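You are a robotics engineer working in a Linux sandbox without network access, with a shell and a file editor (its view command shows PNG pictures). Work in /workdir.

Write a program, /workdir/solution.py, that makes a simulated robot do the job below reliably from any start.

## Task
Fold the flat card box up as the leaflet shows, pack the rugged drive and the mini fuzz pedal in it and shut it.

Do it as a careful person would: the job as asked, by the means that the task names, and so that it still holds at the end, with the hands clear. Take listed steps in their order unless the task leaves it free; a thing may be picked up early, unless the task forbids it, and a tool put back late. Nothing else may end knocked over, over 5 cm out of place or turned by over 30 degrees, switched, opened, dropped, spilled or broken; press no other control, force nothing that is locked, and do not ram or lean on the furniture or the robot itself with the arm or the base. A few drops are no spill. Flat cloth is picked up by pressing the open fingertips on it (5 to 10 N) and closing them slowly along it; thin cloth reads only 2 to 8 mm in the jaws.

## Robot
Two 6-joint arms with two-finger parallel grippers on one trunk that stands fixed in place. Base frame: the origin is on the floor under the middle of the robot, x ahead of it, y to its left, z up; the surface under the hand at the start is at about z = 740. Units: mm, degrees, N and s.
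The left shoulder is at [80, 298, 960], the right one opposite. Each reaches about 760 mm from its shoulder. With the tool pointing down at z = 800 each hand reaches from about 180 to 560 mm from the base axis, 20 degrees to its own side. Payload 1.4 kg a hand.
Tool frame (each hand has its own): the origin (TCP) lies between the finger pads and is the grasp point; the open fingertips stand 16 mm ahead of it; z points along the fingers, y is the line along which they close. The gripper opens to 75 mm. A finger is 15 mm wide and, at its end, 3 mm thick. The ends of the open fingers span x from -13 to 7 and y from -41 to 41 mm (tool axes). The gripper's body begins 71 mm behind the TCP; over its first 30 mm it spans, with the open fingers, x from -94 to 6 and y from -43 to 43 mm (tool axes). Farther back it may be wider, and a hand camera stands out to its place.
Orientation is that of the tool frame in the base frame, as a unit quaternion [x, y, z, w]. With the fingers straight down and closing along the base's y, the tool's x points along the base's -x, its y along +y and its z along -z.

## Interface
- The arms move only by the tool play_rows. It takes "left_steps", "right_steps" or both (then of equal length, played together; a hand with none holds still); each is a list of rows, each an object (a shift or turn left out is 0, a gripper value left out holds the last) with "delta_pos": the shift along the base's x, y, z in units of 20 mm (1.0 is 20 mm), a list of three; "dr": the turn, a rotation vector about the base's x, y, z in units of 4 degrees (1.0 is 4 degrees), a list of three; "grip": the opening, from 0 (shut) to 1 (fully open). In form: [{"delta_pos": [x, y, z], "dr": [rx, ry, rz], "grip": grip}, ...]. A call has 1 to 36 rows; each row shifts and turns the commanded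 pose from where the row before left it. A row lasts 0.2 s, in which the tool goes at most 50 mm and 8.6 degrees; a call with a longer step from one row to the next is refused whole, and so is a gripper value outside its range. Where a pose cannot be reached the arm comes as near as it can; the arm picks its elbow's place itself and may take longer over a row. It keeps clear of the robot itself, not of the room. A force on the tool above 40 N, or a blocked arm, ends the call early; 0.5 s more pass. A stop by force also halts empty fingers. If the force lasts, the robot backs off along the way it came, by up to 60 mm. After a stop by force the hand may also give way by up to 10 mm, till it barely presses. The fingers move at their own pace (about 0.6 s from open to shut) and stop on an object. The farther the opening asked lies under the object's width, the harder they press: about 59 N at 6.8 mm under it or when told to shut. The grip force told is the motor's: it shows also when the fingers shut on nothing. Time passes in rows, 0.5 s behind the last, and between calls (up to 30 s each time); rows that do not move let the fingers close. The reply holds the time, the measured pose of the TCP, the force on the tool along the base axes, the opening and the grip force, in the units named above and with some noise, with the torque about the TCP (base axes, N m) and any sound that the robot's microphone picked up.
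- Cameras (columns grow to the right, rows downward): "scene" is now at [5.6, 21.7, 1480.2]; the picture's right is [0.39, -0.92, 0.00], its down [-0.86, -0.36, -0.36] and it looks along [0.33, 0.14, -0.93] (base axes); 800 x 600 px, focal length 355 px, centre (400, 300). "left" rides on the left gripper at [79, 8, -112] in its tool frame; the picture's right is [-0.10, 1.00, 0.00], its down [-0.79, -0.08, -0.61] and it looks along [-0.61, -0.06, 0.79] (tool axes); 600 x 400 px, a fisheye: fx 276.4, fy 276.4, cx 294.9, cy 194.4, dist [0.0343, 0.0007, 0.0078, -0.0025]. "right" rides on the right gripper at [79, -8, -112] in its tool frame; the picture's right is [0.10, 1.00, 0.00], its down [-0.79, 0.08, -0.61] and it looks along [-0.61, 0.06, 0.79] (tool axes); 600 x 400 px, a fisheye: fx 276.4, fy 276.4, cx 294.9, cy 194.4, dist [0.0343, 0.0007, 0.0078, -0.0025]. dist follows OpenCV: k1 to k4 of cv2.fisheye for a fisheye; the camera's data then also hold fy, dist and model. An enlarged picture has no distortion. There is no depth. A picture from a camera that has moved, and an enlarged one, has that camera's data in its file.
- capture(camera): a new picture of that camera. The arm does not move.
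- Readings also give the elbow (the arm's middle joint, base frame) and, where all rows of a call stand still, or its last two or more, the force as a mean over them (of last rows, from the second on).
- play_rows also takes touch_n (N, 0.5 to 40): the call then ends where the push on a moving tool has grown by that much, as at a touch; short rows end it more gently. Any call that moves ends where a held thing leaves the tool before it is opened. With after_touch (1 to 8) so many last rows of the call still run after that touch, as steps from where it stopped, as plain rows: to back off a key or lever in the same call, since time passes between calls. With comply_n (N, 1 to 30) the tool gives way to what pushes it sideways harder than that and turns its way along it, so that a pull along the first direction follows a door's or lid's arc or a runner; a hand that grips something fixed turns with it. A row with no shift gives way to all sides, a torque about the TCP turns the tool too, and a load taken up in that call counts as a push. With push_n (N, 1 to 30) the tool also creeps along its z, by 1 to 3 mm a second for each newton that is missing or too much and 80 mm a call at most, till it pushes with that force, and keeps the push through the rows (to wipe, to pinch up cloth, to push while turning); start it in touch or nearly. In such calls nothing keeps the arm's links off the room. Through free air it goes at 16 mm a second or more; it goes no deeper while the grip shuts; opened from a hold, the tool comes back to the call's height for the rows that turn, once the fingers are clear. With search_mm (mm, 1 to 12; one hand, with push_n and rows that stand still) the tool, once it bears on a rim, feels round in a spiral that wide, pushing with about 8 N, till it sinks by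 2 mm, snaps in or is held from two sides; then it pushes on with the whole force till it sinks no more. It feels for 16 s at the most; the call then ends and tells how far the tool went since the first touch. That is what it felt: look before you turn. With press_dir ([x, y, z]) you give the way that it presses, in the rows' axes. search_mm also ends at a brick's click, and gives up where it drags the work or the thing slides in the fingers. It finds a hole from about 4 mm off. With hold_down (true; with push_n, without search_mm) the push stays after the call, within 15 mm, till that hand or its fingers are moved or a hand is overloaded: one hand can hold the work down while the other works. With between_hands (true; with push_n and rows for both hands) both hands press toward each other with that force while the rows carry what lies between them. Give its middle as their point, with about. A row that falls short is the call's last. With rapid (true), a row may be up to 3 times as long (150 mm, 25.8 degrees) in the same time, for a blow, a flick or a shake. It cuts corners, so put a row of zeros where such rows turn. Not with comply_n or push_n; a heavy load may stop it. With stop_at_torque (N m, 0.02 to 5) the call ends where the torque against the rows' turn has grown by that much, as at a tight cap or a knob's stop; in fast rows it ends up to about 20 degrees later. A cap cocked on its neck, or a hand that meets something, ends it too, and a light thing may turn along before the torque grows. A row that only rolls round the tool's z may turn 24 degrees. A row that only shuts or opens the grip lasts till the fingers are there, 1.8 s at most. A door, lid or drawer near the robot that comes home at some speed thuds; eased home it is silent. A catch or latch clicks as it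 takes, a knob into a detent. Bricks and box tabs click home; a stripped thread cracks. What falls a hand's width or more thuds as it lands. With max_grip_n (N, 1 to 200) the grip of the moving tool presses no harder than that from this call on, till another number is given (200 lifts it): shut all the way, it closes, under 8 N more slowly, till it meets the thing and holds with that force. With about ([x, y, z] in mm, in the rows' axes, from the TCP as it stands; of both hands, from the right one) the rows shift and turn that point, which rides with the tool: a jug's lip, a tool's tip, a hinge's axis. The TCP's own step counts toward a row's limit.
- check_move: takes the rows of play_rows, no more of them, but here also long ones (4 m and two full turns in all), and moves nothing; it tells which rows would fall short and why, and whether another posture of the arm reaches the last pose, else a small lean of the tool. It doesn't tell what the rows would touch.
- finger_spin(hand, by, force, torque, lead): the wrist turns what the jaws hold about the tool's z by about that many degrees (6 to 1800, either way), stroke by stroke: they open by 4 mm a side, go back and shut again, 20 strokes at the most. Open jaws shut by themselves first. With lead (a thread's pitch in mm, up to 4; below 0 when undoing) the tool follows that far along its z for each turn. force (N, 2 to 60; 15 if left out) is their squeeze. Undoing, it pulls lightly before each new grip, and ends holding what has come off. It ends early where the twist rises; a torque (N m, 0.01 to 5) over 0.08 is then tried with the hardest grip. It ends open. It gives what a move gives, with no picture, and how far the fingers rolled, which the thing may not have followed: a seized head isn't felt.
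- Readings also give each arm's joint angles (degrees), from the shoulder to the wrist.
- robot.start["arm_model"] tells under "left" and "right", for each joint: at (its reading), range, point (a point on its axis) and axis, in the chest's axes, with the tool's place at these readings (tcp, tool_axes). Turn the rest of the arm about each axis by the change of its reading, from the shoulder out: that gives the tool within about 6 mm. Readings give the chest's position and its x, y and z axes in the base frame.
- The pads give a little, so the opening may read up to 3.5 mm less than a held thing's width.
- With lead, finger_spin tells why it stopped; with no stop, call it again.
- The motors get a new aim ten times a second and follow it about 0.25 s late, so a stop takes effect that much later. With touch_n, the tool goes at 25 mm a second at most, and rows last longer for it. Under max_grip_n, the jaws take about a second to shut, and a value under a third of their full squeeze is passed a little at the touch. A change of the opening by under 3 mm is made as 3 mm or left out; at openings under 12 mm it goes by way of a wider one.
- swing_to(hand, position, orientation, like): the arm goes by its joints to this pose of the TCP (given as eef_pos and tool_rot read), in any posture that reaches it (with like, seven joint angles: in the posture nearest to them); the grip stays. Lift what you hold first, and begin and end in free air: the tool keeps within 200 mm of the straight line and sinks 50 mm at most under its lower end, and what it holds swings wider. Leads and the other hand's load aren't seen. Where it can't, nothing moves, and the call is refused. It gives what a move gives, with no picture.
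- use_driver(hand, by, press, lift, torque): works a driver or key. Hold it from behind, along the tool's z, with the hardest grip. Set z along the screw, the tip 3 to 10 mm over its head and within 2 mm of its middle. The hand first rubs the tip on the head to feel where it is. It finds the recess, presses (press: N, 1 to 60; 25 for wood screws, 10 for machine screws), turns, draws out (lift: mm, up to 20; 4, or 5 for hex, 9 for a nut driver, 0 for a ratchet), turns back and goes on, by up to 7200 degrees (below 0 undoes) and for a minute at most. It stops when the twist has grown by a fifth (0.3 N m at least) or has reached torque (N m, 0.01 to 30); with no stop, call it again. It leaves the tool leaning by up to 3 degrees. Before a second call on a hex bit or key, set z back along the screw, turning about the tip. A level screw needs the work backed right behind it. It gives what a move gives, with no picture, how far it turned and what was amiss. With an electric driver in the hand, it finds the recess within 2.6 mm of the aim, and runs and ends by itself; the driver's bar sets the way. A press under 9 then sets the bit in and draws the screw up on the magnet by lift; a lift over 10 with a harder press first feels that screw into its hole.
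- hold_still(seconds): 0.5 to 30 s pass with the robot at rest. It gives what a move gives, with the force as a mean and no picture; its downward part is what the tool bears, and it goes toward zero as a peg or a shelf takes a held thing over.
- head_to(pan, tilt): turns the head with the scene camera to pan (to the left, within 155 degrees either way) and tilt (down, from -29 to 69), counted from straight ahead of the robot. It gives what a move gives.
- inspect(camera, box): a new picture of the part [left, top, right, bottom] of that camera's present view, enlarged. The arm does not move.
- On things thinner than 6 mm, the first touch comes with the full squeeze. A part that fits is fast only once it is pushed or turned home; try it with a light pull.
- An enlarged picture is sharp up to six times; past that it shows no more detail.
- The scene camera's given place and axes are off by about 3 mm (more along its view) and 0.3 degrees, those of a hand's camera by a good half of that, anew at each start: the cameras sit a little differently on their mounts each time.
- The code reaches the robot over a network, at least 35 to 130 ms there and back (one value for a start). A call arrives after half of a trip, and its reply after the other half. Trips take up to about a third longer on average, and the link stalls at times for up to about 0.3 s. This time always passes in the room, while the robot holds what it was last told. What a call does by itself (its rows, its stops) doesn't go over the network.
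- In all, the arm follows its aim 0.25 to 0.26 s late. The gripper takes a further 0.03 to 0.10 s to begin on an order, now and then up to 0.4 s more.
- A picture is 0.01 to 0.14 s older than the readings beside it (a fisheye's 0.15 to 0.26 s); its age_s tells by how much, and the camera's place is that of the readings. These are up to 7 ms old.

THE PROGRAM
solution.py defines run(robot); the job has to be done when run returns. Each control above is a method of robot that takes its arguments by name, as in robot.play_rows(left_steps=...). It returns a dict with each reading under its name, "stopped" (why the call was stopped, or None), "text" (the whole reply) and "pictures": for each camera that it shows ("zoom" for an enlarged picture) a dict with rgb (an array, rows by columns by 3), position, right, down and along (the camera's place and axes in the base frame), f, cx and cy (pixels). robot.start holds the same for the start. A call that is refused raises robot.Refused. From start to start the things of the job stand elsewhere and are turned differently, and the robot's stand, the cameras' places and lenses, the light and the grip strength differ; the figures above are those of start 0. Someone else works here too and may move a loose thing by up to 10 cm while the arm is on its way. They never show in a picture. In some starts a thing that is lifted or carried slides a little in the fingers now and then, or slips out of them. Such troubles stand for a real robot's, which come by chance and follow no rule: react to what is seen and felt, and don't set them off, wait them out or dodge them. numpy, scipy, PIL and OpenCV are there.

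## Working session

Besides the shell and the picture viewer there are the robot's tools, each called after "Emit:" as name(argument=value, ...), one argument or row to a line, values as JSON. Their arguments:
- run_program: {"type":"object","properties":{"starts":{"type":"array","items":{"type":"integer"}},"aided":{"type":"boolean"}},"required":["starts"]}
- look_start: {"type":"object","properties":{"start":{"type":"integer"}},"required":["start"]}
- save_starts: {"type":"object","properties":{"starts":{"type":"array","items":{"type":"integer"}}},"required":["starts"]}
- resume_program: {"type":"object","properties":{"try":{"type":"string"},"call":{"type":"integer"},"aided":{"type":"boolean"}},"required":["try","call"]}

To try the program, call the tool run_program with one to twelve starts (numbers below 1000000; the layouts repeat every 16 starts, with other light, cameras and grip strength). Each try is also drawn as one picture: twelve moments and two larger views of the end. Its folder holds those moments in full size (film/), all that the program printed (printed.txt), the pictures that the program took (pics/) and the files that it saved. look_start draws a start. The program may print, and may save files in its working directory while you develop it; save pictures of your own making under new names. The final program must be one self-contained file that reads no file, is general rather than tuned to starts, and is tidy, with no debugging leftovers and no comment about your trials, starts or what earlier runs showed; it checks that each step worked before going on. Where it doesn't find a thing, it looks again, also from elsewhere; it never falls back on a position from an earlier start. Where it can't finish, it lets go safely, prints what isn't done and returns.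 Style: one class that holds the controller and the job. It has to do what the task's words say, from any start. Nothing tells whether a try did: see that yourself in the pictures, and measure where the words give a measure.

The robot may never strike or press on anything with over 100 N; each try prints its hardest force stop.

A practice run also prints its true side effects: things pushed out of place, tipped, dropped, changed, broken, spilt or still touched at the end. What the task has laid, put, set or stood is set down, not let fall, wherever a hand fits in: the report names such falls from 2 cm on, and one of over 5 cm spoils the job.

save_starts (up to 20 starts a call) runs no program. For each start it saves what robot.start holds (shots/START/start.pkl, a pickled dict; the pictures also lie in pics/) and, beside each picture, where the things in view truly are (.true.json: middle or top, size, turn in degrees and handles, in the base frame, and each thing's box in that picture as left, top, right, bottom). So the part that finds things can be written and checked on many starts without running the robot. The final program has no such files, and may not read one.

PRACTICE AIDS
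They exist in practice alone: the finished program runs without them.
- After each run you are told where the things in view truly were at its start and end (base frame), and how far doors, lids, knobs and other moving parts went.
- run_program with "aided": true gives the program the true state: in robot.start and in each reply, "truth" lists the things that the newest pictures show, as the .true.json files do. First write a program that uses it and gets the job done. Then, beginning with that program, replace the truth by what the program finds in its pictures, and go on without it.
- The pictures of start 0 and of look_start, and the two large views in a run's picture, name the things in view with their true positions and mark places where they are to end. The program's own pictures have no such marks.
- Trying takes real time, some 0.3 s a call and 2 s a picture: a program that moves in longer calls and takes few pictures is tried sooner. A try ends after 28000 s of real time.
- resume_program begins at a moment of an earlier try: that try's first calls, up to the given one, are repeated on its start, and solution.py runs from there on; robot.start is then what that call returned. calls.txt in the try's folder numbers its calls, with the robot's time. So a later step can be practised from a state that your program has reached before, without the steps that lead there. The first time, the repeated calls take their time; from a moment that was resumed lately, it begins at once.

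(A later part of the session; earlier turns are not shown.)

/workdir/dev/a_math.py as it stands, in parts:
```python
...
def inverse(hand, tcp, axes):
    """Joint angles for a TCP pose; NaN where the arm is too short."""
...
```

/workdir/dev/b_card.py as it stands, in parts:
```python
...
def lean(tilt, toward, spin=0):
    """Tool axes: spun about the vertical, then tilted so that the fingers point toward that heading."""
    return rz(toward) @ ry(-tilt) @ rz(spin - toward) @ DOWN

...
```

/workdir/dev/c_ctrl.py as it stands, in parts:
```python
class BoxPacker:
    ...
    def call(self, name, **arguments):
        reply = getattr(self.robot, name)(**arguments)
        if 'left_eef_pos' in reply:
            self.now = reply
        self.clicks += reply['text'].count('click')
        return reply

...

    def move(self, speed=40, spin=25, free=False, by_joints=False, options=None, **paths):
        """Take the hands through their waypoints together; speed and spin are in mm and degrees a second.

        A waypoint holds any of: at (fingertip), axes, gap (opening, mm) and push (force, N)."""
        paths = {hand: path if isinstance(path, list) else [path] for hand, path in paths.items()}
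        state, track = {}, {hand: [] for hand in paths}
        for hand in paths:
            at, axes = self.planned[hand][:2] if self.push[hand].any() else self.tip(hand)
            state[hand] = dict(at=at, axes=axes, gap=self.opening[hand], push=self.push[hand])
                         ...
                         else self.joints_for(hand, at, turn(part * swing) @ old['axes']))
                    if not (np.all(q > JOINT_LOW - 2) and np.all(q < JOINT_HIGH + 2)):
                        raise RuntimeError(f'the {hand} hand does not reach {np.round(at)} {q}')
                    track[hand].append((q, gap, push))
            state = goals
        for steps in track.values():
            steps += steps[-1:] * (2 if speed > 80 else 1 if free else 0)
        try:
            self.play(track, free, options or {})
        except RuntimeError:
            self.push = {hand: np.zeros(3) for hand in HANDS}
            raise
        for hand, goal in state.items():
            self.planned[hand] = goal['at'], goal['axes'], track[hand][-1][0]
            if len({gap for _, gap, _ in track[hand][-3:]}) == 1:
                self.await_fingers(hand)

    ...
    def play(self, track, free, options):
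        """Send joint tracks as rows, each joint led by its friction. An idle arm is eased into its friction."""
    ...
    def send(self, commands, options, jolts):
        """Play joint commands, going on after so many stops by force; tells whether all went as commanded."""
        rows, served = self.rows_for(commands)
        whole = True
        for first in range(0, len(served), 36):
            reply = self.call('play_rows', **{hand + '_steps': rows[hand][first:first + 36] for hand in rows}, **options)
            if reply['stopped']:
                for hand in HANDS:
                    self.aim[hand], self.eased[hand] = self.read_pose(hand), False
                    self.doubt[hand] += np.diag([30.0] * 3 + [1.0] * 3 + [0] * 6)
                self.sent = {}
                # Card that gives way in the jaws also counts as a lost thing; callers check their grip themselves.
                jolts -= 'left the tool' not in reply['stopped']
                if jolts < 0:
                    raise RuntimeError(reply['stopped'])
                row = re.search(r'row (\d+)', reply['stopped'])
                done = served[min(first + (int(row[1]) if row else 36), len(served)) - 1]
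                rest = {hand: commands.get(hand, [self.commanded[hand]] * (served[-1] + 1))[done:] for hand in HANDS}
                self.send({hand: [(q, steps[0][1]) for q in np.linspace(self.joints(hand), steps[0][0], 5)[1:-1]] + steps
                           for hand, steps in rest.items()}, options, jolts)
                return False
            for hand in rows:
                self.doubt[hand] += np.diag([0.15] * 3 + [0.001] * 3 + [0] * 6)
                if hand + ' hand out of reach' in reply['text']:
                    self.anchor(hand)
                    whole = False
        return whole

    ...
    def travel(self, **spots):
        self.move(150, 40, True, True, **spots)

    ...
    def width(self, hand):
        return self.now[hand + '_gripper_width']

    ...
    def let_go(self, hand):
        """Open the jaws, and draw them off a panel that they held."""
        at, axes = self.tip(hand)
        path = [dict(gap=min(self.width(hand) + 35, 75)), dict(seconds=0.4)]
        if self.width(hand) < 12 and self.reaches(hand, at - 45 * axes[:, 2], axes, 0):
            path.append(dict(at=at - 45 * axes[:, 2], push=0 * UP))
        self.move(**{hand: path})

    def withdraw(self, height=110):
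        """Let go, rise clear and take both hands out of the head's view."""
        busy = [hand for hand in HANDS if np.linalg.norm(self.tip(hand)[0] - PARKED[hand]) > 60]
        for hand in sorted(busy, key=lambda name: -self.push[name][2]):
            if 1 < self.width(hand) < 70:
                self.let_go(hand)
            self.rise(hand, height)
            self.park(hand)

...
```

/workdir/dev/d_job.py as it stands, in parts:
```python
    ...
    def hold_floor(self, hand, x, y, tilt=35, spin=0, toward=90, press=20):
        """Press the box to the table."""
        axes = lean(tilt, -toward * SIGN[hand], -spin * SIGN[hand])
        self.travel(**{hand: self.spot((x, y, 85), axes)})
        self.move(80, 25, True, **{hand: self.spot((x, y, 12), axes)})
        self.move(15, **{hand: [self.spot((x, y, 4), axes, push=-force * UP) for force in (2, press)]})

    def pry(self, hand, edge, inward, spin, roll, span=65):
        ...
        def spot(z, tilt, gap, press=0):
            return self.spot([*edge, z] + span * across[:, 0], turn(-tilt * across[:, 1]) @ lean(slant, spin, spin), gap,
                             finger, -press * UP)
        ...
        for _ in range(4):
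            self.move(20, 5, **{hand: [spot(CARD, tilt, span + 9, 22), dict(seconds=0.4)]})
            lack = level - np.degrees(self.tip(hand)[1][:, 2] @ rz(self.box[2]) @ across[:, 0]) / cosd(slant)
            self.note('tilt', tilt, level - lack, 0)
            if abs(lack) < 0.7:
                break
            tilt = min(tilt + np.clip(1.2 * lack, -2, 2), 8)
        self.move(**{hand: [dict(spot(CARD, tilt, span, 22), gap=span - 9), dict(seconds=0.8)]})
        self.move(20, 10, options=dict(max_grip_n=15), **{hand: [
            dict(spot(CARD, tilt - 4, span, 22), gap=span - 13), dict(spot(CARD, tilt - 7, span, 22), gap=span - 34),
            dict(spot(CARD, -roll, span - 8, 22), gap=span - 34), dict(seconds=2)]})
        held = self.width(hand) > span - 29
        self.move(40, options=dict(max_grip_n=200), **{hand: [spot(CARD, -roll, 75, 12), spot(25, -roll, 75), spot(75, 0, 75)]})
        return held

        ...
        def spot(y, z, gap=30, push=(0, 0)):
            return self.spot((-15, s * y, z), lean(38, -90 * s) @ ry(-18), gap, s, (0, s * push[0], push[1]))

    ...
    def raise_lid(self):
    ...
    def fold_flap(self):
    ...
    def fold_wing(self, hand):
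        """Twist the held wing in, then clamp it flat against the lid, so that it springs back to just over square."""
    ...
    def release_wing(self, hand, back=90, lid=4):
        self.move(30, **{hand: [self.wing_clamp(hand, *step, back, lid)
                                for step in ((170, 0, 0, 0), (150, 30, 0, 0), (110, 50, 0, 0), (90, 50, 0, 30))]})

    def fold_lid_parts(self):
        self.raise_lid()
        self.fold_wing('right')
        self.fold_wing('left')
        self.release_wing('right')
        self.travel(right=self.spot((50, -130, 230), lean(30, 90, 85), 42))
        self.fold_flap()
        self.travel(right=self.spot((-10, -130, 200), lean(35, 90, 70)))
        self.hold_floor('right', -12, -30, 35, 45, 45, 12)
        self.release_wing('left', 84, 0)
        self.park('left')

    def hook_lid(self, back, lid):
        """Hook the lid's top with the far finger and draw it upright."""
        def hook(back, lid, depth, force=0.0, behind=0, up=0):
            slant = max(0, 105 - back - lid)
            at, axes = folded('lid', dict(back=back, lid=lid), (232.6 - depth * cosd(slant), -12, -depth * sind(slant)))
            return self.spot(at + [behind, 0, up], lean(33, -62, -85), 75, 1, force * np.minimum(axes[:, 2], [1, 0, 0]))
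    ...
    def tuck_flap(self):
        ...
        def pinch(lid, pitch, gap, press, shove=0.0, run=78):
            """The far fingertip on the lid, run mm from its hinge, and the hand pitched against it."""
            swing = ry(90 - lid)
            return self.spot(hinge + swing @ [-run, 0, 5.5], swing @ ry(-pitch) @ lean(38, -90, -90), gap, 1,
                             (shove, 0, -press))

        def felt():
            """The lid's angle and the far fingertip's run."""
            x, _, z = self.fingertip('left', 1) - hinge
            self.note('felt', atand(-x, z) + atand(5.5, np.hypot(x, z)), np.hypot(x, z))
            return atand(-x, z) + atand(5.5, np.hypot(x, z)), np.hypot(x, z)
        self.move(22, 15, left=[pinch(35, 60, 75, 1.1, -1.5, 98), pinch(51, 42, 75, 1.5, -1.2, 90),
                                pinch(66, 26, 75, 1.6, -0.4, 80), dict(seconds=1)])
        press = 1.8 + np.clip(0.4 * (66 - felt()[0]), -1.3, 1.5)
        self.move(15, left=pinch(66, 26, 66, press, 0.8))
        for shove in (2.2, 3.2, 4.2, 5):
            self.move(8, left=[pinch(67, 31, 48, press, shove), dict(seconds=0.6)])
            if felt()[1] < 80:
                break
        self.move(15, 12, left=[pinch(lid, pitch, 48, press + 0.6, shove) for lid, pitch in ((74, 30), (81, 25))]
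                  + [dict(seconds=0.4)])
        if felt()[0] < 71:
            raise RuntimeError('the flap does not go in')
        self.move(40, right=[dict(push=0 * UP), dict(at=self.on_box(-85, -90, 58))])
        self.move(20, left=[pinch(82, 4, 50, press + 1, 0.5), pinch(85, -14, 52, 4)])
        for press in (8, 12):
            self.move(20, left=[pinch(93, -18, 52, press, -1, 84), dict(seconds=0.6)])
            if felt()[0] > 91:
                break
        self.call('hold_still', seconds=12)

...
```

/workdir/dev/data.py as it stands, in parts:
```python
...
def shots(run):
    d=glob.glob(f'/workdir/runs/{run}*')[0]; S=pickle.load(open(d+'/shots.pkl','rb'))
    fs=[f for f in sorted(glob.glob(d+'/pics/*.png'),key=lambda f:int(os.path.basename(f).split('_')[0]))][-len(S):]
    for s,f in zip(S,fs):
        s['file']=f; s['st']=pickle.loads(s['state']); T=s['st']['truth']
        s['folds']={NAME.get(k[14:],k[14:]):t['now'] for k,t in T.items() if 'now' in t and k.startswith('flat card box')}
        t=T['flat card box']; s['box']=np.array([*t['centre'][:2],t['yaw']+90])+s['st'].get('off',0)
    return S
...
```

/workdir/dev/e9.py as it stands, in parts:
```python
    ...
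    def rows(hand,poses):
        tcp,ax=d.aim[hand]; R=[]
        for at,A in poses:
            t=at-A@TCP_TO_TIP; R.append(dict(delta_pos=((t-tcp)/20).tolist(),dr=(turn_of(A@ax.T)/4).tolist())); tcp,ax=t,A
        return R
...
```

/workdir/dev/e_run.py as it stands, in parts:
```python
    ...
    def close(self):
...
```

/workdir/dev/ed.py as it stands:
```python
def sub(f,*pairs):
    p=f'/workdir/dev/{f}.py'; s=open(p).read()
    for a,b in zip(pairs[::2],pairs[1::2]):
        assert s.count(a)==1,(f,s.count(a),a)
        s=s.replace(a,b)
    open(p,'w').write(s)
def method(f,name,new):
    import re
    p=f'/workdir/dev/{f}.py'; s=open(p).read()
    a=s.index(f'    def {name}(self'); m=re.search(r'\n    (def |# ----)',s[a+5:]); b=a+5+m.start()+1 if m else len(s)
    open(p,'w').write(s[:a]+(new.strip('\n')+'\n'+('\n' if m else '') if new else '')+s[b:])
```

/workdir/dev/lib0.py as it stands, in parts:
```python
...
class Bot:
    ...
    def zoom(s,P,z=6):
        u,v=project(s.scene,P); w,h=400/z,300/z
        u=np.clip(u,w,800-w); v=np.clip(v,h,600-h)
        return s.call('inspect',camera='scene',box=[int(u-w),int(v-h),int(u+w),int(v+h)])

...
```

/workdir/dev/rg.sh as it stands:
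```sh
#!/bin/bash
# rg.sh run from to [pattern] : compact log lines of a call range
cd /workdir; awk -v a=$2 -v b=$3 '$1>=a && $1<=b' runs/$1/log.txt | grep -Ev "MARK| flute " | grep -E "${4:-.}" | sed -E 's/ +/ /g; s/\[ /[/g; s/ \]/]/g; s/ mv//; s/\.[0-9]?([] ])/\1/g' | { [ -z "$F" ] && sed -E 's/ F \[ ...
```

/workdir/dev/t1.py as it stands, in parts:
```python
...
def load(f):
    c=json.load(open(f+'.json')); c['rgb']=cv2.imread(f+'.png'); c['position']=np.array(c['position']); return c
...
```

```bash
cd /workdir && python3 - <<'E'
exec(open('dev/ed.py').read())
s=open('dev/c_ctrl.py').read()
s=s.replace("by_joints=False, options=None, **paths","by_joints=False, squeeze=200, **paths").replace("self.play(track, free, options or {})","self.play(track, free, squeeze)")
s=s.replace("""            reply = self.call('play_rows', **{hand + '_steps': rows[hand][first:first + 36] for hand in rows}, **options)""","""            reply = self.call('play_rows', max_grip_n=squeeze,
                              **{hand + '_steps': rows[hand][first:first + 36] for hand in rows})""")
s=s.replace("options","squeeze")
open('dev/c_ctrl.py','w').write(s)
s=open('dev/d_job.py').read()
s=s.replace("options=dict(max_grip_n=200), ","").replace("options=dict(max_grip_n=15)","squeeze=15")
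open('dev/d_job.py','w').write(s)
method('d_job','fold_lid_parts','''
    def fold_lid_parts(self):
        try:
            self.raise_lid()
            self.fold_wing('right')
            self.fold_wing('left')
            self.release_wing('right')
            self.travel(right=self.spot((50, -130, 230), lean(30, 90, 85), 42))
            self.fold_flap()
        finally:
            # The lid's spring would shove the tray away from the opening left hand.
            if self.push['right'][2] > -10:
                self.let_go('right')
                self.travel(right=self.spot((-10, -130, 200), lean(35, 90, 70)))
                self.hold_floor('right', -12, -30, 35, 45, 45, 12)
        self.release_wing('left', 84, 0)
''')
sub('c_ctrl', """            if 1 < self.width(hand) < 70:
                self.let_go(hand)
""", """            self.let_go(hand)
""", """        self.move(**{hand: path})

    def withdraw""", """        if 1 < self.width(hand) < 70:
            self.move(**{hand: path})

    def withdraw""")
E
grep -n "options" dev/[a-z]_*.py; dev/rg.sh 114_start0 693 741 | grep -v "park\|rise\|withdraw"
```

```text
dev/z_dev.py:4:np.set_printoptions(precision=1, suppress=True, linewidth=220)
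693 travel r [-63 -73 94] err [0 -0 -0] w 0.0
694 go r [-64 -74 53] err [-1 -1 -1] w 0.0
695 go r [-63 -73 54] err [0 -0 0] w 0.0
696 hold_rim r [-62 -77 44] err [0 -4 -2] w 0.0
697 travel l [173 -18 164] err [-1 -1 -4] w 73.6
698 hook_lid l [174 -17 91] err [-0 0 -2] w 73.6
699 hook_lid l [-8 -9 122] err [-0 8 -5] w 73.8
700 tuck_flap l [-33 -18 83] err [4 2 2] w 73.6
700 felt 63 78.2
701 tuck_flap l [-25 -18 82] err [6 1 2] w 66.2
702 tuck_flap l [-16 -16 78] err [7 3 1] w 47.1
702 felt 63 73.3
703 tuck_flap l [-20 -17 62] err [8 2 7] w 47.6
703 felt 73 72.6
704 tuck_flap r [-84 -92 54] err [0 -2 -3] w 0.0
705 tuck_flap l [11 -25 91] err [43 -5 26] w 52.4
706 tuck_flap l [4 -24 84] err [43 -4 32] w 52.4
706 felt 51 54.9
707 tuck_flap l [3 -24 82] err [42 -4 30] w 52.4
707 felt 54 54.6
710 let_go l [9 -27 91] err w 75.0
715 box [394 73 5] 0.8
715 item pedal [405 40 5] 78 0.2
715 CHECK shutting the lid False ls=89/89 rs=89/89 lf=90/0 lb=88/94 rb=94/94 F=90/89 T=84/85 I=102/95 B=45/47 
715 TRY shutting the lid
716 travel r [-65 -74 93] err [-2 -1 -1] w 0.0
717 go r [-65 -75 52] err [-2 -2 -1] w 0.0
718 go r [-63 -73 53] err [0 -0 -0] w 0.0
719 hold_rim r [-64 -77 44] err [-0 -4 -2] w 0.0
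720 travel l [85 -18 200] err [-1 -1 -2] w 74.8
721 hook_lid l [86 -16 125] err [-0 1 -2] w 74.8
722 hook_lid l [-18 -13 120] err [-9 3 -7] w 74.8
723 tuck_flap l [-44 -16 77] err [-6 3 -3] w 74.8
723 felt 70 84.4
724 tuck_flap l [-30 -19 83] err [2 0 3] w 66.0
725 tuck_flap l [-20 -18 78] err [2 1 1] w 48.5
725 felt 65 76.3
726 tuck_flap l [-24 -18 59] err [4 1 4] w 48.5
726 felt 77 74.7
727 tuck_flap r [-88 -90 55] err [-3 -0 -2] w 0.0
728 tuck_flap l [-21 -20 59] err [9 0 -5] w 51.8
729 tuck_flap l [-31 -15 50] err [7 4 -2] w 51.5
729 felt 94 76.7
732 let_go l [-31 -15 87] err w 74.5
737 box [403 73 6] 0.8
737 item pedal [416 42 6] 0 3.2
738 travel r [-27 -134 88] err [-2 0 -1] w 75.0
741 CHECK shutting the lid True ls=90/89 rs=90/89 lf=90/0 lb=89/94 rb=89/94 F=89/89 T=89/85 I=90/95 B=87/88 L=
```

```bash
cd /workdir && for r in runs/10[5-9]_* runs/11*; do f=$(grep -E " felt |CHECK shutting" $r/log.txt | awk '{if($2=="felt") printf "%.0f/%.0f ",$3,$4; else printf "%s | ",$6}'); [ -n "$f" ] && echo "$(basename $r) $f"; done
```

```text
106_start2 63/78 69/76 80/77 94/71 True | 
106_start3 65/79 69/77 81/76 93/72 True | 
106_start8 63/78 69/77 81/78 93/72 False | 72/84 58/66 76/68 93/75 False | 73/84 59/67 76/68 93/77 False | 73/85 60/67 77/70 94/75 True | 
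111_start12 63/78 71/78 84/79 94/75 True | 
111_start13 63/78 70/76 82/78 94/72 True | 
111_start15 62/76 63/74 74/72 False | 69/83 65/77 76/74 94/77 True | 
111_start9 63/77 70/75 82/77 94/73 True | 
112_start1 64/76 70/77 82/78 94/71 True | 
112_start4 62/79 68/76 79/76 93/74 True | 
112_start5 63/76 70/77 82/78 94/70 True | 
112_start7 64/78 71/77 82/79 94/77 True | 
114_start0 63/78 63/73 74/73 52/55 54/55 False | 70/84 65/76 77/75 94/77 True | 
```

```bash
cd /workdir && cat > dev/e3.py <<'E'
W=((0,0,60),300)
WATCH=dict(tuck_flap=W,hook_lid=W)
TRIES=1
def experiment(d):
    d.close()
E
python3 dev/mk.py dev/e3.py 114_start0 close; tail -1 runs/114_start0/calls.txt; cat dev/sn.sh
```

```text
resume call 692
DRY EXC [('experiment', 1766), ('close', 1644), ('attempt', 1719), ('attempt', 1477), ('check2', 1718), ('shut', 1641), ('hand_view', 742), ('picture', 617)] KeyError('pictures')
741 1390.6 s play_rows
#!/bin/bash
# only the snaps of the last run, with the function that moved last
cd /workdir; d=$(ls -d runs/* | tail -1); awk '/ mv /{f=$3" "$4} /SNAP/{n=$1; sub(/^[0-9]+ SNAP +/,""); if(length($0)>1){ if(f!=g){printf "\n%s %s:",n,f; g=f}; printf " %s |",$0}} /TRY|TROUBLE|EXC/{printf "\n%s",$0}' $d/log.txt | sed -E 's/, 74[0-9]\]/]/g; s/,t0//g; s/, /,/g; s/box=//g'; echo
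```

Emit:
resume_program(
  try="114_start0",
  call=692,
  aided=true,
)

```text
start 0: the program ran to its end; ended at 1318 s after 33 calls; force stops 0; side effects: none; picture: runs/115_start0/film.png
truly, at the start (base frame, mm): flat card box middle [375.0, 165.0, 741.0], turned -29.0 degrees; rugged drive middle [485.0, -73.0, 749.0], turned -58.0 degrees; flat card box inside top [376.0, 167.0, 743.0], turned -29.0 degrees; mini fuzz pedal middle [333.0, -60.0, 756.0], turned -179.0 degrees; cleaner bottle cap middle [241.0, -320.0, 748.0], turned 90.0 degrees; caddy middle [364.0, -500.0, 766.0], turned -90.0 degrees; flat card box left back ear middle [318.0, 296.0, 741.0], turned to 0.0 degrees (shut 90.0, open 0.0); flat card box left side middle [276.0, 220.0, 741.0], turned to 0.0 degrees (shut 90.0, open 0.0); flat card box back wall middle [417.0, 243.0, 741.0], turned to -0.0 degrees (shut 90.0, open 0.0); flat card box left lid wing middle [368.0, 367.0, 741.0], turned to 0.0 degrees (shut 90.0, open 0.0); duster middle [386.0, -244.0, 756.0], its own corners [[372.0, -128.0, 742.0], [313.0, -217.0, 741.0], [302.0, -337.0, 741.0], [454.0, -250.0, 741.0]], 29% lying open; head cleaner bottle middle [495.0, -335.0, 780.0], turned -90.0 degrees; flat card box lid middle [457.0, 316.0, 741.0], turned to 0.0 degrees (shut 90.0, open 0.0); flat card box left front ear middle [232.0, 140.0, 741.0], turned to -0.0 degrees (shut 90.0, open 0.0); flat card box front wall middle [333.0, 88.0, 741.0], turned to -0.0 degrees (shut 90.0, open 0.0); flat card box lid flap middle [495.0, 385.0, 741.0], turned to 0.0 degrees (shut 90.0, open 0.0)
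truly, at the end (base frame, mm): flat card box middle [401.0, 71.0, 741.0], turned -85.0 degrees; rugged drive middle [403.0, 100.0, 752.0], turned -85.0 degrees; flat card box inside top [403.0, 71.0, 743.0], turned -85.0 degrees; mini fuzz pedal middle [406.0, 37.0, 759.0], turned -85.0 degrees; cleaner bottle cap middle [241.0, -320.0, 748.0], turned 90.0 degrees; duster middle [386.0, -244.0, 756.0], its own corners [[372.0, -128.0, 742.0], [313.0, -217.0, 741.0], [302.0, -337.0, 741.0], [454.0, -250.0, 741.0]], 29% lying open; folded teal t-shirt middle [364.0, 557.0, 771.0], turned -89.0 degrees; caddy middle [364.0, -500.0, 766.0], turned -90.0 degrees; folded teal t-shirt middle [373.0, 562.0, 750.0], turned -91.0 degrees; head cleaner bottle middle [495.0, -335.0, 780.0], turned -90.0 degrees; flat card box left side middle [393.0, 162.0, 763.0], turned to 88.8 degrees (shut 90.0, open 0.0); flat card box left lid wing middle [467.0, 160.0, 838.0], turned to 101.8 degrees (shut 90.0, open 0.0); swab tube middle [500.0, -215.0, 780.0], turned -90.0 degrees; flat card box wall top middle [338.0, 65.0, 785.0], turned to 82.4 degrees (shut 90.0, open 0.0); flat card box lid flap middle [469.0, 77.0, 901.0], turned to 75.5 degrees (shut 90.0, open 0.0); flat card box left back ear middle [459.0, 143.0, 763.0], turned to 88.5 degrees (shut 90.0, open 0.0)
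truly, parts that move: flat card box left back ear turns from 90 (shut) to 0 (open) degrees: 0 at the start, 0 to 93.9 on the way, 88.5 at the end; flat card box left side turns from 90 (shut) to 0 (open) degrees: 0 at the start, 0 to 88.8 on the way, 88.8 at the end; flat card box back wall turns from 90 (shut) to 0 (open) degrees: -0 at the start, -0.3 to 90.8 on the way, 50.9 at the end; flat card box left lid wing turns from 90 (shut) to 0 (open) degrees: 0 at the start, -6.2 to 172 on the way, 101.8 at the end; flat card box lid turns from 90 (shut) to 0 (open) degrees: 0 at the start, -0.2 to 79 on the way, 43.4 at the end; flat card box left front ear turns from 90 (shut) to 0 (open) degrees: -0 at the start, -0 to 90.4 on the way, 90.3 at the end; flat card box front wall turns from 90 (shut) to 0 (open) degrees: -0 at the start, -0 to 90.6 on the way, 89.4 at the end; flat card box lid flap turns from 90 (shut) to 0 (open) degrees: 0 at the start, -13.3 to 130.9 on the way, 75.5 at the end
EXC
```

```bash
cd /workdir && W=170 dev/rg.sh 115_start0 696 741 | grep -v "park\|rise\|withdraw"; dev/sn.sh
```

```text
696 hold_rim r [-62 -77 44] err [0 -4 -2] w 0.0
697 travel l [173 -18 164] err [-1 -1 -4] w 73.6
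698 hook_lid l [174 -15 91] err [-0 1 -2] w 73.6
699 SNAP B=45 F=91 I=97 lw=104 ls=89 L=0 fl=76 rw=104 rs=89 T=82 box=[391, 74, 741],0,t0
700 hook_lid l [-8 -10 122] err [0 6 -4] w 73.8
701 SNAP B=91 lw=103 L=22 rw=103 box=[386, 78, 743],4,t1
702 tuck_flap l [-33 -18 82] err [5 1 2] w 73.6
703 SNAP F=90 L=59 fl=75 box=[385, 78, 741],4,t0
703 felt 62 77.8
704 tuck_flap l [-24 -19 82] err [7 0 2] w 66.0
705 SNAP L=57 fl=95
706 tuck_flap l [-20 -17 76] err [3 2 -0] w 48.8
707 SNAP B=87 L=67 fl=120
707 felt 66 75.0
708 tuck_flap l [-23 -18 59] err [6 2 4] w 49.0
709 SNAP B=85 F=89 lb=89 L=79 fl=122 rb=89
709 felt 76 73.2
710 tuck_flap r [-84 -91 55] err [0 -1 -2] w 0.0
711 SNAP fl=123 box=[386, 78, 741],4,t0
712 tuck_flap l [9 -26 90] err [40 -6 25] w 54.3
713 SNAP B=79 lb=88 L=63 fl=122 box=[400, 71, 741],4,t0
714 tuck_flap l [2 -25 82] err [41 -5 30] w 54.3
715 SNAP B=82 lb=91 lw=102 L=65 rb=90
715 felt 54 54.1
716 tuck_flap l [1 -24 80] err [40 -4 28] w 54.3
717 SNAP lb=89 L=66 rb=89
717 felt 56 53.9
720 let_go l [6 -27 89] err w 74.8
725 box [398 73 4] 0.8
725 item pedal [409 39 5] 85 0.2
725 CHECK shutting the lid False ls=89/89 rs=89/89 lf=90/0 lb=88/94 rb=89/94 F=89/89 T=82/85 I=97/95 B=82/47 L=66/48 fl=76/76 lw=102/102 rw=103/103 box [398 73 4] err [-2
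725 EXC [('experiment', 1766), ('close', 1644), ('attempt', 1719), ('attempt', 1479)] RuntimeError('shutting the lid did not work')

692 TRY shutting the lid
699 hook_lid l: B=45 F=91 I=97 lw=104 ls=89 L=0 fl=76 rw=104 rs=89 T=82 [391,74],0 | B=91 lw=103 L=22 rw=103 [386,78],4,t1 |
703 tuck_flap l: F=90 L=59 fl=75 [385,78],4 | L=57 fl=95 | B=87 L=67 fl=120 | B=85 F=89 lb=89 L=79 fl=122 rb=89 |
711 tuck_flap r: fl=123 [386,78],4 |
713 tuck_flap l: B=79 lb=88 L=63 fl=122 [400,71],4 | B=82 lb=91 lw=102 L=65 rb=90 | lb=89 L=66 rb=89 |
725 EXC [('experiment',1766),('close',1644),('attempt',1719),('attempt',1479)] RuntimeError('shutting the lid did not work')
```

```bash
cd /workdir && ls runs/115_start0/pics/*.png | head -20 | tr '\n' ' '; cat dev/mont.py; python3 - <<'E'
from PIL import Image, ImageEnhance
import glob
f=sorted(glob.glob('/workdir/runs/115_start0/pics/*zoom.png'))[4:8]
W=Image.new('RGB',(1200,900))
for i,p in enumerate(f): W.paste(ImageEnhance.Brightness(Image.open(p).convert('RGB').resize((600,450))).enhance(1.6),(600*(i%2),450*(i//2)))
W.save('/workdir/pics/m.png')
E
```

```text
runs/115_start0/pics/754_zoom.png runs/115_start0/pics/761_zoom.png runs/115_start0/pics/763_zoom.png runs/115_start0/pics/765_zoom.png runs/115_start0/pics/767_zoom.png runs/115_start0/pics/769_zoom.png runs/115_start0/pics/771_zoom.png runs/115_start0/pics/773_zoom.png runs/115_start0/pics/775_zoom.png runs/115_start0/pics/777_zoom.png runs/115_start0/pics/779_zoom.png runs/115_start0/pics/788_zoom.png import sys,cv2,numpy as np,glob,os
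# usage: mont.py cols scale files...   -> pics/m.png
cols=int(sys.argv[1]); sc=float(sys.argv[2]); fs=sys.argv[3:]
ims=[]
W,H=int(800*sc),int(600*sc)
for f in fs:
    im=cv2.imread(f); k=min(W/im.shape[1],H/im.shape[0]); im=cv2.resize(im,None,fx=k,fy=k,interpolation=cv2.INTER_AREA)
    o=np.zeros((H,W,3),np.uint8); o[:im.shape[0],:im.shape[1]]=im[:H,:W]
    cv2.putText(o,os.path.basename(f)[:-4],(4,16),0,0.5,(0,0,0),3);cv2.putText(o,os.path.basename(f)[:-4],(4,16),0,0.5,(255,255,255),1); ims.append(o)
while len(ims)%cols: ims.append(np.zeros((H,W,3),np.uint8))
cv2.imwrite('/workdir/pics/m.png',np.vstack([np.hstack(ims[i:i+cols]) for i in range(0,len(ims),cols)]))
```

View /workdir/pics/m.png

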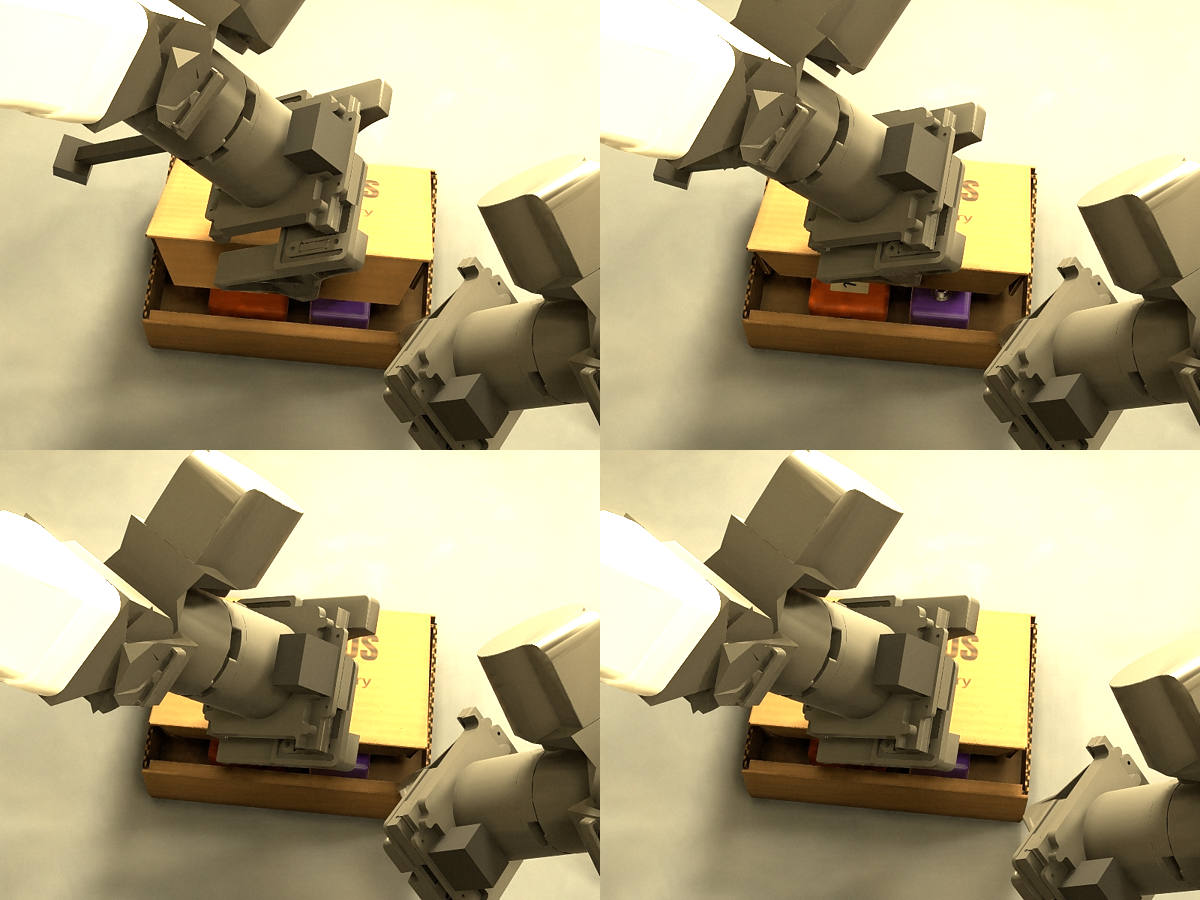

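```bash
cd /workdir && python3 - <<'E'
exec(open('dev/ed.py').read())
sub('d_job',"[pinch(82, 4, 50, press + 1, 0.5), pinch(85, -14, 52, 4)]","[pinch(82, 4, 60, press + 1.2, 0.2), pinch(85, -14, 64, 4)]","pinch(93, -18, 52, press, -1, 84)","pinch(93, -18, 64, press, -1, 84)")
E
cat > dev/e3.py <<'E'
W=((0,0,60),300)
WATCH=dict(tuck_flap=W)
TRIES=1
def experiment(d):
    d.close()
E
python3 dev/mk.py dev/e3.py 114_start0 close
```

```text
resume call 692
DRY EXC [('experiment', 1766), ('close', 1644), ('attempt', 1719), ('attempt', 1477), ('check2', 1718), ('shut', 1641), ('hand_view', 742), ('picture', 617)] KeyError('pictures')
```

Emit:
resume_program(
  try="114_start0",
  call=692,
  aided=true,
)

```text
start 0: the program ran to its end; ended at 1317 s after 30 calls; force stops 0; side effects: none; picture: runs/116_start0/film.png
truly, at the start (base frame, mm): flat card box middle [375.0, 165.0, 741.0], turned -29.0 degrees; rugged drive middle [485.0, -73.0, 749.0], turned -58.0 degrees; flat card box inside top [376.0, 167.0, 743.0], turned -29.0 degrees; mini fuzz pedal middle [333.0, -60.0, 756.0], turned -179.0 degrees; cleaner bottle cap middle [241.0, -320.0, 748.0], turned 90.0 degrees; caddy middle [364.0, -500.0, 766.0], turned -90.0 degrees; flat card box left back ear middle [318.0, 296.0, 741.0], turned to 0.0 degrees (shut 90.0, open 0.0); flat card box left side middle [276.0, 220.0, 741.0], turned to 0.0 degrees (shut 90.0, open 0.0); flat card box back wall middle [417.0, 243.0, 741.0], turned to -0.0 degrees (shut 90.0, open 0.0); flat card box left lid wing middle [368.0, 367.0, 741.0], turned to 0.0 degrees (shut 90.0, open 0.0); duster middle [386.0, -244.0, 756.0], its own corners [[372.0, -128.0, 742.0], [313.0, -217.0, 741.0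], [302.0, -337.0, 741.0], [454.0, -250.0, 741.0]], 29% lying open; head cleaner bottle middle [495.0, -335.0, 780.0], turned -90.0 degrees; flat card box lid middle [457.0, 316.0, 741.0], turned to 0.0 degrees (shut 90.0, open 0.0); flat card box left front ear middle [232.0, 140.0, 741.0], turned to -0.0 degrees (shut 90.0, open 0.0); flat card box front wall middle [333.0, 88.0, 741.0], turned to -0.0 degrees (shut 90.0, open 0.0); flat card box lid flap middle [495.0, 385.0, 741.0], turned to 0.0 degrees (shut 90.0, open 0.0)
truly, at the end (base frame, mm): flat card box middle [391.0, 77.0, 741.0], turned -85.0 degrees; rugged drive middle [393.0, 106.0, 752.0], turned -85.0 degrees; flat card box inside top [392.0, 77.0, 743.0], turned -85.0 degrees; mini fuzz pedal middle [396.0, 43.0, 759.0], turned -84.0 degrees; cleaner bottle cap middle [241.0, -320.0, 748.0], turned 90.0 degrees; duster middle [386.0, -244.0, 756.0], its own corners [[372.0, -128.0, 742.0], [313.0, -217.0, 741.0], [302.0, -337.0, 741.0], [454.0, -250.0, 741.0]], 29% lying open; folded teal t-shirt middle [364.0, 557.0, 771.0], turned -89.0 degrees; caddy middle [364.0, -500.0, 766.0], turned -90.0 degrees; folded teal t-shirt middle [373.0, 562.0, 750.0], turned -91.0 degrees; head cleaner bottle middle [495.0, -335.0, 780.0], turned -90.0 degrees; flat card box left lid wing middle [457.0, 167.0, 838.0], turned to 103.1 degrees (shut 90.0, open 0.0); flat card box left side middle [382.0, 168.0, 763.0], turned to 88.9 degrees (shut 90.0, open 0.0); swab tube middle [500.0, -215.0, 780.0], turned -90.0 degrees; flat card box lid flap middle [459.0, 83.0, 901.0], turned to 75.5 degrees (shut 90.0, open 0.0); flat card box left back ear middle [448.0, 150.0, 763.0], turned to 88.8 degrees (shut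 90.0, open 0.0); flat card box wall top middle [327.0, 71.0, 785.0], turned to 85.3 degrees (shut 90.0, open 0.0)
truly, parts that move: flat card box left back ear turns from 90 (shut) to 0 (open) degrees: 0 at the start, 0 to 93.6 on the way, 88.8 at the end; flat card box left side turns from 90 (shut) to 0 (open) degrees: 0 at the start, 0 to 89 on the way, 88.9 at the end; flat card box back wall turns from 90 (shut) to 0 (open) degrees: -0 at the start, -0 to 90.8 on the way, 50.7 at the end; flat card box left lid wing turns from 90 (shut) to 0 (open) degrees: 0 at the start, 0 to 103.5 on the way, 103.1 at the end; flat card box lid turns from 90 (shut) to 0 (open) degrees: 0 at the start, 0 to 78.2 on the way, 43 at the end; flat card box left front ear turns from 90 (shut) to 0 (open) degrees: -0 at the start, -0 to 90.3 on the way, 89.6 at the end; flat card box front wall turns from 90 (shut) to 0 (open) degrees: -0 at the start, -0 to 90.6 on the way, 89.3 at the end; flat card box lid flap turns from 90 (shut) to 0 (open) degrees: 0 at the start, 0 to 124.7 on the way, 75.5 at the end
EXC
```

```bash
cd /workdir && W=170 dev/rg.sh 116_start0 699 741 | grep -v "park\|rise\|withdraw"
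```

```text
699 tuck_flap l [-33 -18 82] err [4 1 1] w 73.6
700 SNAP B=91 I=94 lw=103 ls=89 L=59 fl=75 rw=103 rs=89 T=85 box=[384, 79, 741],5,t0
700 felt 63 77.7
701 tuck_flap l [-26 -18 82] err [5 1 2] w 66.5
702 SNAP L=58 fl=94
703 tuck_flap l [-18 -17 76] err [5 2 0] w 48.3
704 SNAP B=85 L=68 fl=122
704 felt 65 73.7
705 tuck_flap l [-22 -18 60] err [6 2 5] w 48.8
706 SNAP lb=89 L=78 fl=125 rb=89
706 felt 75 73.2
707 tuck_flap r [-85 -91 55] err [-0 -1 -2] w 0.0
708 SNAP F=89 rf=90 box=[385, 79, 741],5,t0
709 tuck_flap l [-6 -21 84] err [30 -1 16] w 65.1
710 SNAP B=82 L=66 fl=112 box=[389, 76, 741],5,t0
711 tuck_flap l [-12 -20 74] err [32 -0 20] w 65.5
712 SNAP B=84 L=71
712 felt 68 56.4
713 tuck_flap l [-13 -19 72] err [31 0 18] w 65.5
714 SNAP L=72 fl=111
714 felt 69 56.2
717 let_go l [-11 -21 87] err w 75.0
722 box [387 79 5] 0.8
722 item pedal [398 46 5] 84 0.2
722 CHECK shutting the lid False ls=89/89 rs=89/89 lf=90/0 rf=90/0 lb=89/94 rb=89/94 F=89/89 T=85/85 I=94/95 B=84/47 L=72/48 fl=76/76 lw=103/102 rw=103/103 box [387 79 5]
722 EXC [('experiment', 1766), ('close', 1644), ('attempt', 1719), ('attempt', 1479)] RuntimeError('shutting the lid did not work')
```

```bash
cd /workdir && F=1 W=170 dev/rg.sh 116_start0 699 714 "tuck|TEXT|CLEAR"; F=1 dev/rg.sh 112_start7 500 999 tuck; python3 - <<'E'
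import pickle,glob,numpy as np
np.set_printoptions(precision=1,suppress=True,linewidth=200)
exec(open('/workdir/dev/a_math.py').read())
S=pickle.load(open('/workdir/runs/116_start0/shots.pkl','rb'))
for s in S:
    if 699<s['n']<716:
        st=pickle.loads(s['state']); q=np.delete(s['now']['left_joint angles'],2)
        print(s['n'],'q',q,'plan',st['planned']['left'][2]-q,'cmd',st['commanded']['left'][0]-q, 'aim',inverse('left',*st['aim']['left'])-q)
print(st['drag'],st['errors']['left'])
E
```

```text
699 tuck_flap l [-33 -18 82] err [4 1 1] F [1 1 4] w 73.6
701 tuck_flap l [-26 -18 82] err [5 1 2] F [-8 2 3] w 66.5
703 tuck_flap l [-18 -17 76] err [5 2 0] F [5 -2 0] w 48.3
705 tuck_flap l [-22 -18 60] err [6 2 5] F [-2 3 9] w 48.8
707 tuck_flap r [-85 -91 55] err [-0 -1 -2] F [6 2 -3] w 0.0
709 tuck_flap l [-6 -21 84] err [30 -1 16] F [-7 2 10] w 65.1
711 tuck_flap l [-12 -20 74] err [32 -0 20] F [4 4 15] w 65.5
713 tuck_flap l [-13 -19 72] err [31 0 18] F [2 3 16] w 65.5
507 tuck_flap l [-34 -19 81] err [3 0 1] F [1 2 5] w 73.4
508 tuck_flap l [-32 -17 78] err [-0 2 -1] F [-8 2 2] w 65.5
509 tuck_flap l [-25 -15 71] err [-1 4 -5] F [5 -2 -0] w 48.4
510 tuck_flap l [-30 -15 54] err [-1 4 -1] F [-1 1 8] w 48.4
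511 tuck_flap r [-84 -91 55] err [0 -1 -2] F [5 2 -5] w 0.0
512 tuck_flap l [-20 -16 59] err [11 3 -6] F [-3 -0 2] w 51.3
513 tuck_flap l [-32 -14 50] err [7 5 -1] F [8 -0 5] w 51.3
700 q [ 31.4  17.6 122.7  15.5  61.5 -53.5] plan [ 0.2  0.1  0.2  0.3 -0.1  0.3] cmd [ 0.9  1.8  1.6  0.  -1.1  1.4] aim [ 0.9  1.8  1.6  0.  -1.1  1.4]
702 q [ 30.7  18.6 121.3  16.   61.7 -54.6] plan [ 0.4  0.2  0.1  0.5 -0.5  0.8] cmd [-0.3  2.2 -0.5  2.2 -0.3 -0.4] aim [-0.3  2.2 -0.5  2.2 -0.3 -0.4]
704 q [ 31.5  17.5 125.4   8.3  64.7 -55.1] plan [ 0.4 -0.   0.1  0.6 -0.4  0.6] cmd [ 0.6 -0.7  1.2 -1.8  2.9 -0.8] aim [ 0.6 -0.7  1.2 -1.8  2.9 -0.8]
706 q [ 34.2  16.7 135.7  -8.5  69.8 -54.8] plan [ 0.5  0.5  0.   0.6 -0.4  0.5] cmd [ 0.7  2.5  1.2 -0.8  2.8  1.2] aim [ 0.7  2.5  1.2 -0.8  2.8  1.2]
708 q [ 33.9  16.6 135.7  -8.5  69.8 -55. ] plan [ 0.8  0.6  0.   0.6 -0.4  0.7] cmd [-0.   0.7  0.2  0.3  2.1 -0. ] aim [-0.   0.7  0.2  0.3  2.1 -0. ]
710 q [ 25.6  32.3 100.1  38.5  52.  -57.2] plan [ 1.3  1.9  1.8  2.  -1.3  1.1] cmd [ 0.7  4.4  1.4  3.3 -0.5 -0.1] aim [ 0.7  4.4  1.4  3.3 -0.5 -0.1]
712 q [ 27.2  28.3 108.6  28.2  54.8 -56.1] plan [ 1.   3.2  0.8  3.  -2.2  1.5] cmd [1.8 3.8 3.2 3.2 2.3 2.3] aim [1.8 3.8 3.2 3.2 2.3 2.3]
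714 q [ 27.5  28.2 108.8  28.   55.5 -56.2] plan [ 0.7  3.3  0.6  3.2 -2.9  1.6] cmd [1.5 4.9 3.6 3.6 3.5 2.2] aim [1.5 4.9 3.6 3.6 3.5 2.2]
{'left': array([1. , 0.9, 0.9, 1. , 1. , 1. ]), 'right': array([0.9, 0.9, 0.9, 0.8, 1. , 0.9])} [-1.2 -0.3  1.  -0.4 -2.4 -0.2  0.3  2.1 -0.7  0.9 -2.4 -1.3 -0.   0.   0.1]
```

```bash
cd /workdir && python3 - <<'E'
exec(open('dev/ed.py').read())
sub('d_job',"""        self.move(20, left=[pinch(82, 4, 60, press + 1.2, 0.2), pinch(85, -14, 64, 4)])
""","""        # Drawing the lid forward keeps the back wall shut, and so the wings off the ears.
        pull = 0
        for lid, pitch in (82, 14), (84, 0), (87, -14):
            pull = np.clip(pull + 0.15 * (79 - felt()[1]), 0, 4)
            self.move(20, 15, left=pinch(lid, pitch, 58, press + 1.5, -pull, 80))
""","pinch(93, -18, 64, press, -1, 84)","pinch(93, -18, 58, press, -pull - 1, 84)","for shove in (2.2, 3.2, 4.2, 5):","for shove in (1.4, 2.3, 3.2, 4.1, 5):")
E
python3 dev/mk.py dev/e3.py 114_start0 close
```

```text
resume call 692
DRY EXC [('experiment', 1770), ('close', 1648), ('attempt', 1723), ('attempt', 1481), ('check2', 1722), ('shut', 1645), ('hand_view', 742), ('picture', 617)] KeyError('pictures')
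```

Emit:
resume_program(
  try="114_start0",
  call=692,
  aided=true,
)

```text
start 0: the program ran to its end; ended at 1319 s after 34 calls; force stops 0; side effects: none; picture: runs/117_start0/film.png
truly, at the start (base frame, mm): flat card box middle [375.0, 165.0, 741.0], turned -29.0 degrees; rugged drive middle [485.0, -73.0, 749.0], turned -58.0 degrees; flat card box inside top [376.0, 167.0, 743.0], turned -29.0 degrees; mini fuzz pedal middle [333.0, -60.0, 756.0], turned -179.0 degrees; cleaner bottle cap middle [241.0, -320.0, 748.0], turned 90.0 degrees; caddy middle [364.0, -500.0, 766.0], turned -90.0 degrees; flat card box left back ear middle [318.0, 296.0, 741.0], turned to 0.0 degrees (shut 90.0, open 0.0); flat card box left side middle [276.0, 220.0, 741.0], turned to 0.0 degrees (shut 90.0, open 0.0); flat card box back wall middle [417.0, 243.0, 741.0], turned to -0.0 degrees (shut 90.0, open 0.0); flat card box left lid wing middle [368.0, 367.0, 741.0], turned to 0.0 degrees (shut 90.0, open 0.0); duster middle [386.0, -244.0, 756.0], its own corners [[372.0, -128.0, 742.0], [313.0, -217.0, 741.0], [302.0, -337.0, 741.0], [454.0, -250.0, 741.0]], 29% lying open; head cleaner bottle middle [495.0, -335.0, 780.0], turned -90.0 degrees; flat card box lid middle [457.0, 316.0, 741.0], turned to 0.0 degrees (shut 90.0, open 0.0); flat card box left front ear middle [232.0, 140.0, 741.0], turned to -0.0 degrees (shut 90.0, open 0.0); flat card box front wall middle [333.0, 88.0, 741.0], turned to -0.0 degrees (shut 90.0, open 0.0); flat card box lid flap middle [495.0, 385.0, 741.0], turned to 0.0 degrees (shut 90.0, open 0.0)
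truly, at the end (base frame, mm): flat card box middle [384.0, 77.0, 741.0], turned -84.0 degrees; rugged drive middle [386.0, 106.0, 752.0], turned -84.0 degrees; flat card box inside top [386.0, 78.0, 743.0], turned -84.0 degrees; mini fuzz pedal middle [389.0, 44.0, 759.0], turned -84.0 degrees; cleaner bottle cap middle [241.0, -320.0, 748.0], turned 90.0 degrees; duster middle [386.0, -244.0, 756.0], its own corners [[372.0, -128.0, 742.0], [313.0, -217.0, 741.0], [302.0, -337.0, 741.0], [454.0, -250.0, 741.0]], 29% lying open; folded teal t-shirt middle [364.0, 557.0, 771.0], turned -89.0 degrees; caddy middle [364.0, -500.0, 766.0], turned -90.0 degrees; folded teal t-shirt middle [373.0, 562.0, 750.0], turned -91.0 degrees; head cleaner bottle middle [495.0, -335.0, 780.0], turned -90.0 degrees; flat card box left lid wing middle [451.0, 168.0, 838.0], turned to 103.1 degrees (shut 90.0, open 0.0); flat card box left side middle [375.0, 169.0, 763.0], turned to 88.9 degrees (shut 90.0, open 0.0); swab tube middle [500.0, -215.0, 780.0], turned -90.0 degrees; flat card box lid flap middle [455.0, 84.0, 901.0], turned to 75.5 degrees (shut 90.0, open 0.0); flat card box left back ear middle [441.0, 151.0, 763.0], turned to 88.7 degrees (shut 90.0, open 0.0); flat card box wall top middle [321.0, 71.0, 785.0], turned to 85.6 degrees (shut 90.0, open 0.0)
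truly, parts that move: flat card box left back ear turns from 90 (shut) to 0 (open) degrees: 0 at the start, 0 to 93.6 on the way, 88.7 at the end; flat card box left side turns from 90 (shut) to 0 (open) degrees: 0 at the start, 0 to 89 on the way, 88.9 at the end; flat card box back wall turns from 90 (shut) to 0 (open) degrees: -0 at the start, -0 to 90.8 on the way, 50.7 at the end; flat card box left lid wing turns from 90 (shut) to 0 (open) degrees: 0 at the start, 0 to 103.5 on the way, 103.1 at the end; flat card box lid turns from 90 (shut) to 0 (open) degrees: 0 at the start, 0 to 76.3 on the way, 42 at the end; flat card box left front ear turns from 90 (shut) to 0 (open) degrees: -0 at the start, -0 to 90.3 on the way, 89.5 at the end; flat card box front wall turns from 90 (shut) to 0 (open) degrees: -0 at the start, -0 to 90.6 on the way, 89.3 at the end; flat card box lid flap turns from 90 (shut) to 0 (open) degrees: 0 at the start, 0 to 128.4 on the way, 75.5 at the end
EXC
```

```bash
cd /workdir && F=1 W=170 dev/rg.sh 117_start0 699 741 | grep -v "park\|rise\|withdraw"
```

```text
699 tuck_flap l [-34 -18 83] err [4 1 2] F [1 1 5] w 73.8
700 SNAP B=91 F=89 I=94 lw=103 ls=89 L=58 fl=75 rw=103 rs=89 T=86 box=[383, 79, 741],5,t0
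700 felt 63 78.4
701 tuck_flap l [-25 -18 82] err [6 1 2] F [-6 1 2] w 66.7
702 SNAP L=56 fl=97
703 tuck_flap l [-20 -17 77] err [3 2 0] F [4 -1 0] w 47.6
704 SNAP B=90 L=60 fl=128
704 felt 65 75.9
705 tuck_flap l [-22 -18 62] err [7 1 6] F [-1 3 10] w 47.8
706 SNAP B=85 I=93 lb=89 L=76 rb=89
706 felt 74 73.7
707 tuck_flap r [-84 -92 55] err [0 -2 -2] F [6 2 -4] w 0.0
708 SNAP rf=90
708 felt 73 72.5
709 tuck_flap l [-23 -19 63] err [14 0 5] F [-5 3 5] w 56.4
710 SNAP B=86 fl=119
710 felt 74 69.5
711 tuck_flap l [-19 -20 76] err [18 -0 14] F [-6 5 11] w 56.8
712 SNAP B=83 L=70 fl=118 box=[383, 78, 741],5,t0
712 felt 67 68.6
713 tuck_flap l [-12 -20 88] err [25 -0 25] F [-4 6 15] w 57.3
714 SNAP B=81 L=64 box=[384, 78, 741],5,t0
715 tuck_flap l [-19 -18 80] err [22 1 27] F [4 6 18] w 57.5
716 SNAP B=82 L=66 fl=117
716 felt 67 68.6
717 tuck_flap l [-20 -18 79] err [22 1 26] F [2 6 22] w 57.7
718 SNAP L=67 fl=116
718 felt 68 68.6
721 let_go l [-14 -21 89] err F [-2 -0 -0] w 75.0
726 box [381 80 5] 0.8
726 item pedal [391 46 5] 85 0.1
726 CHECK shutting the lid False ls=89/89 rs=89/89 lf=90/0 rf=90/0 lb=89/94 rb=89/94 F=89/89 T=86/85 I=93/95 B=82/47 L=67/45 fl=76/76 lw=103/102 rw=103/103 box [381 80 5]
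726 EXC [('experiment', 1770), ('close', 1648), ('attempt', 1723), ('attempt', 1483)] RuntimeError('shutting the lid did not work')
```

```bash
cd /workdir && python3 - <<'E'
from PIL import Image, ImageEnhance
import glob
f=sorted(glob.glob('/workdir/runs/117_start0/pics/*zoom.png'))[5:9]
W=Image.new('RGB',(1200,900))
for i,p in enumerate(f): W.paste(ImageEnhance.Brightness(Image.open(p).convert('RGB').crop((130,100,730,550))).enhance(1.5),(600*(i%2),450*(i//2)))
W.save('/workdir/pics/m.png')
E
```

```text
(no output)
```

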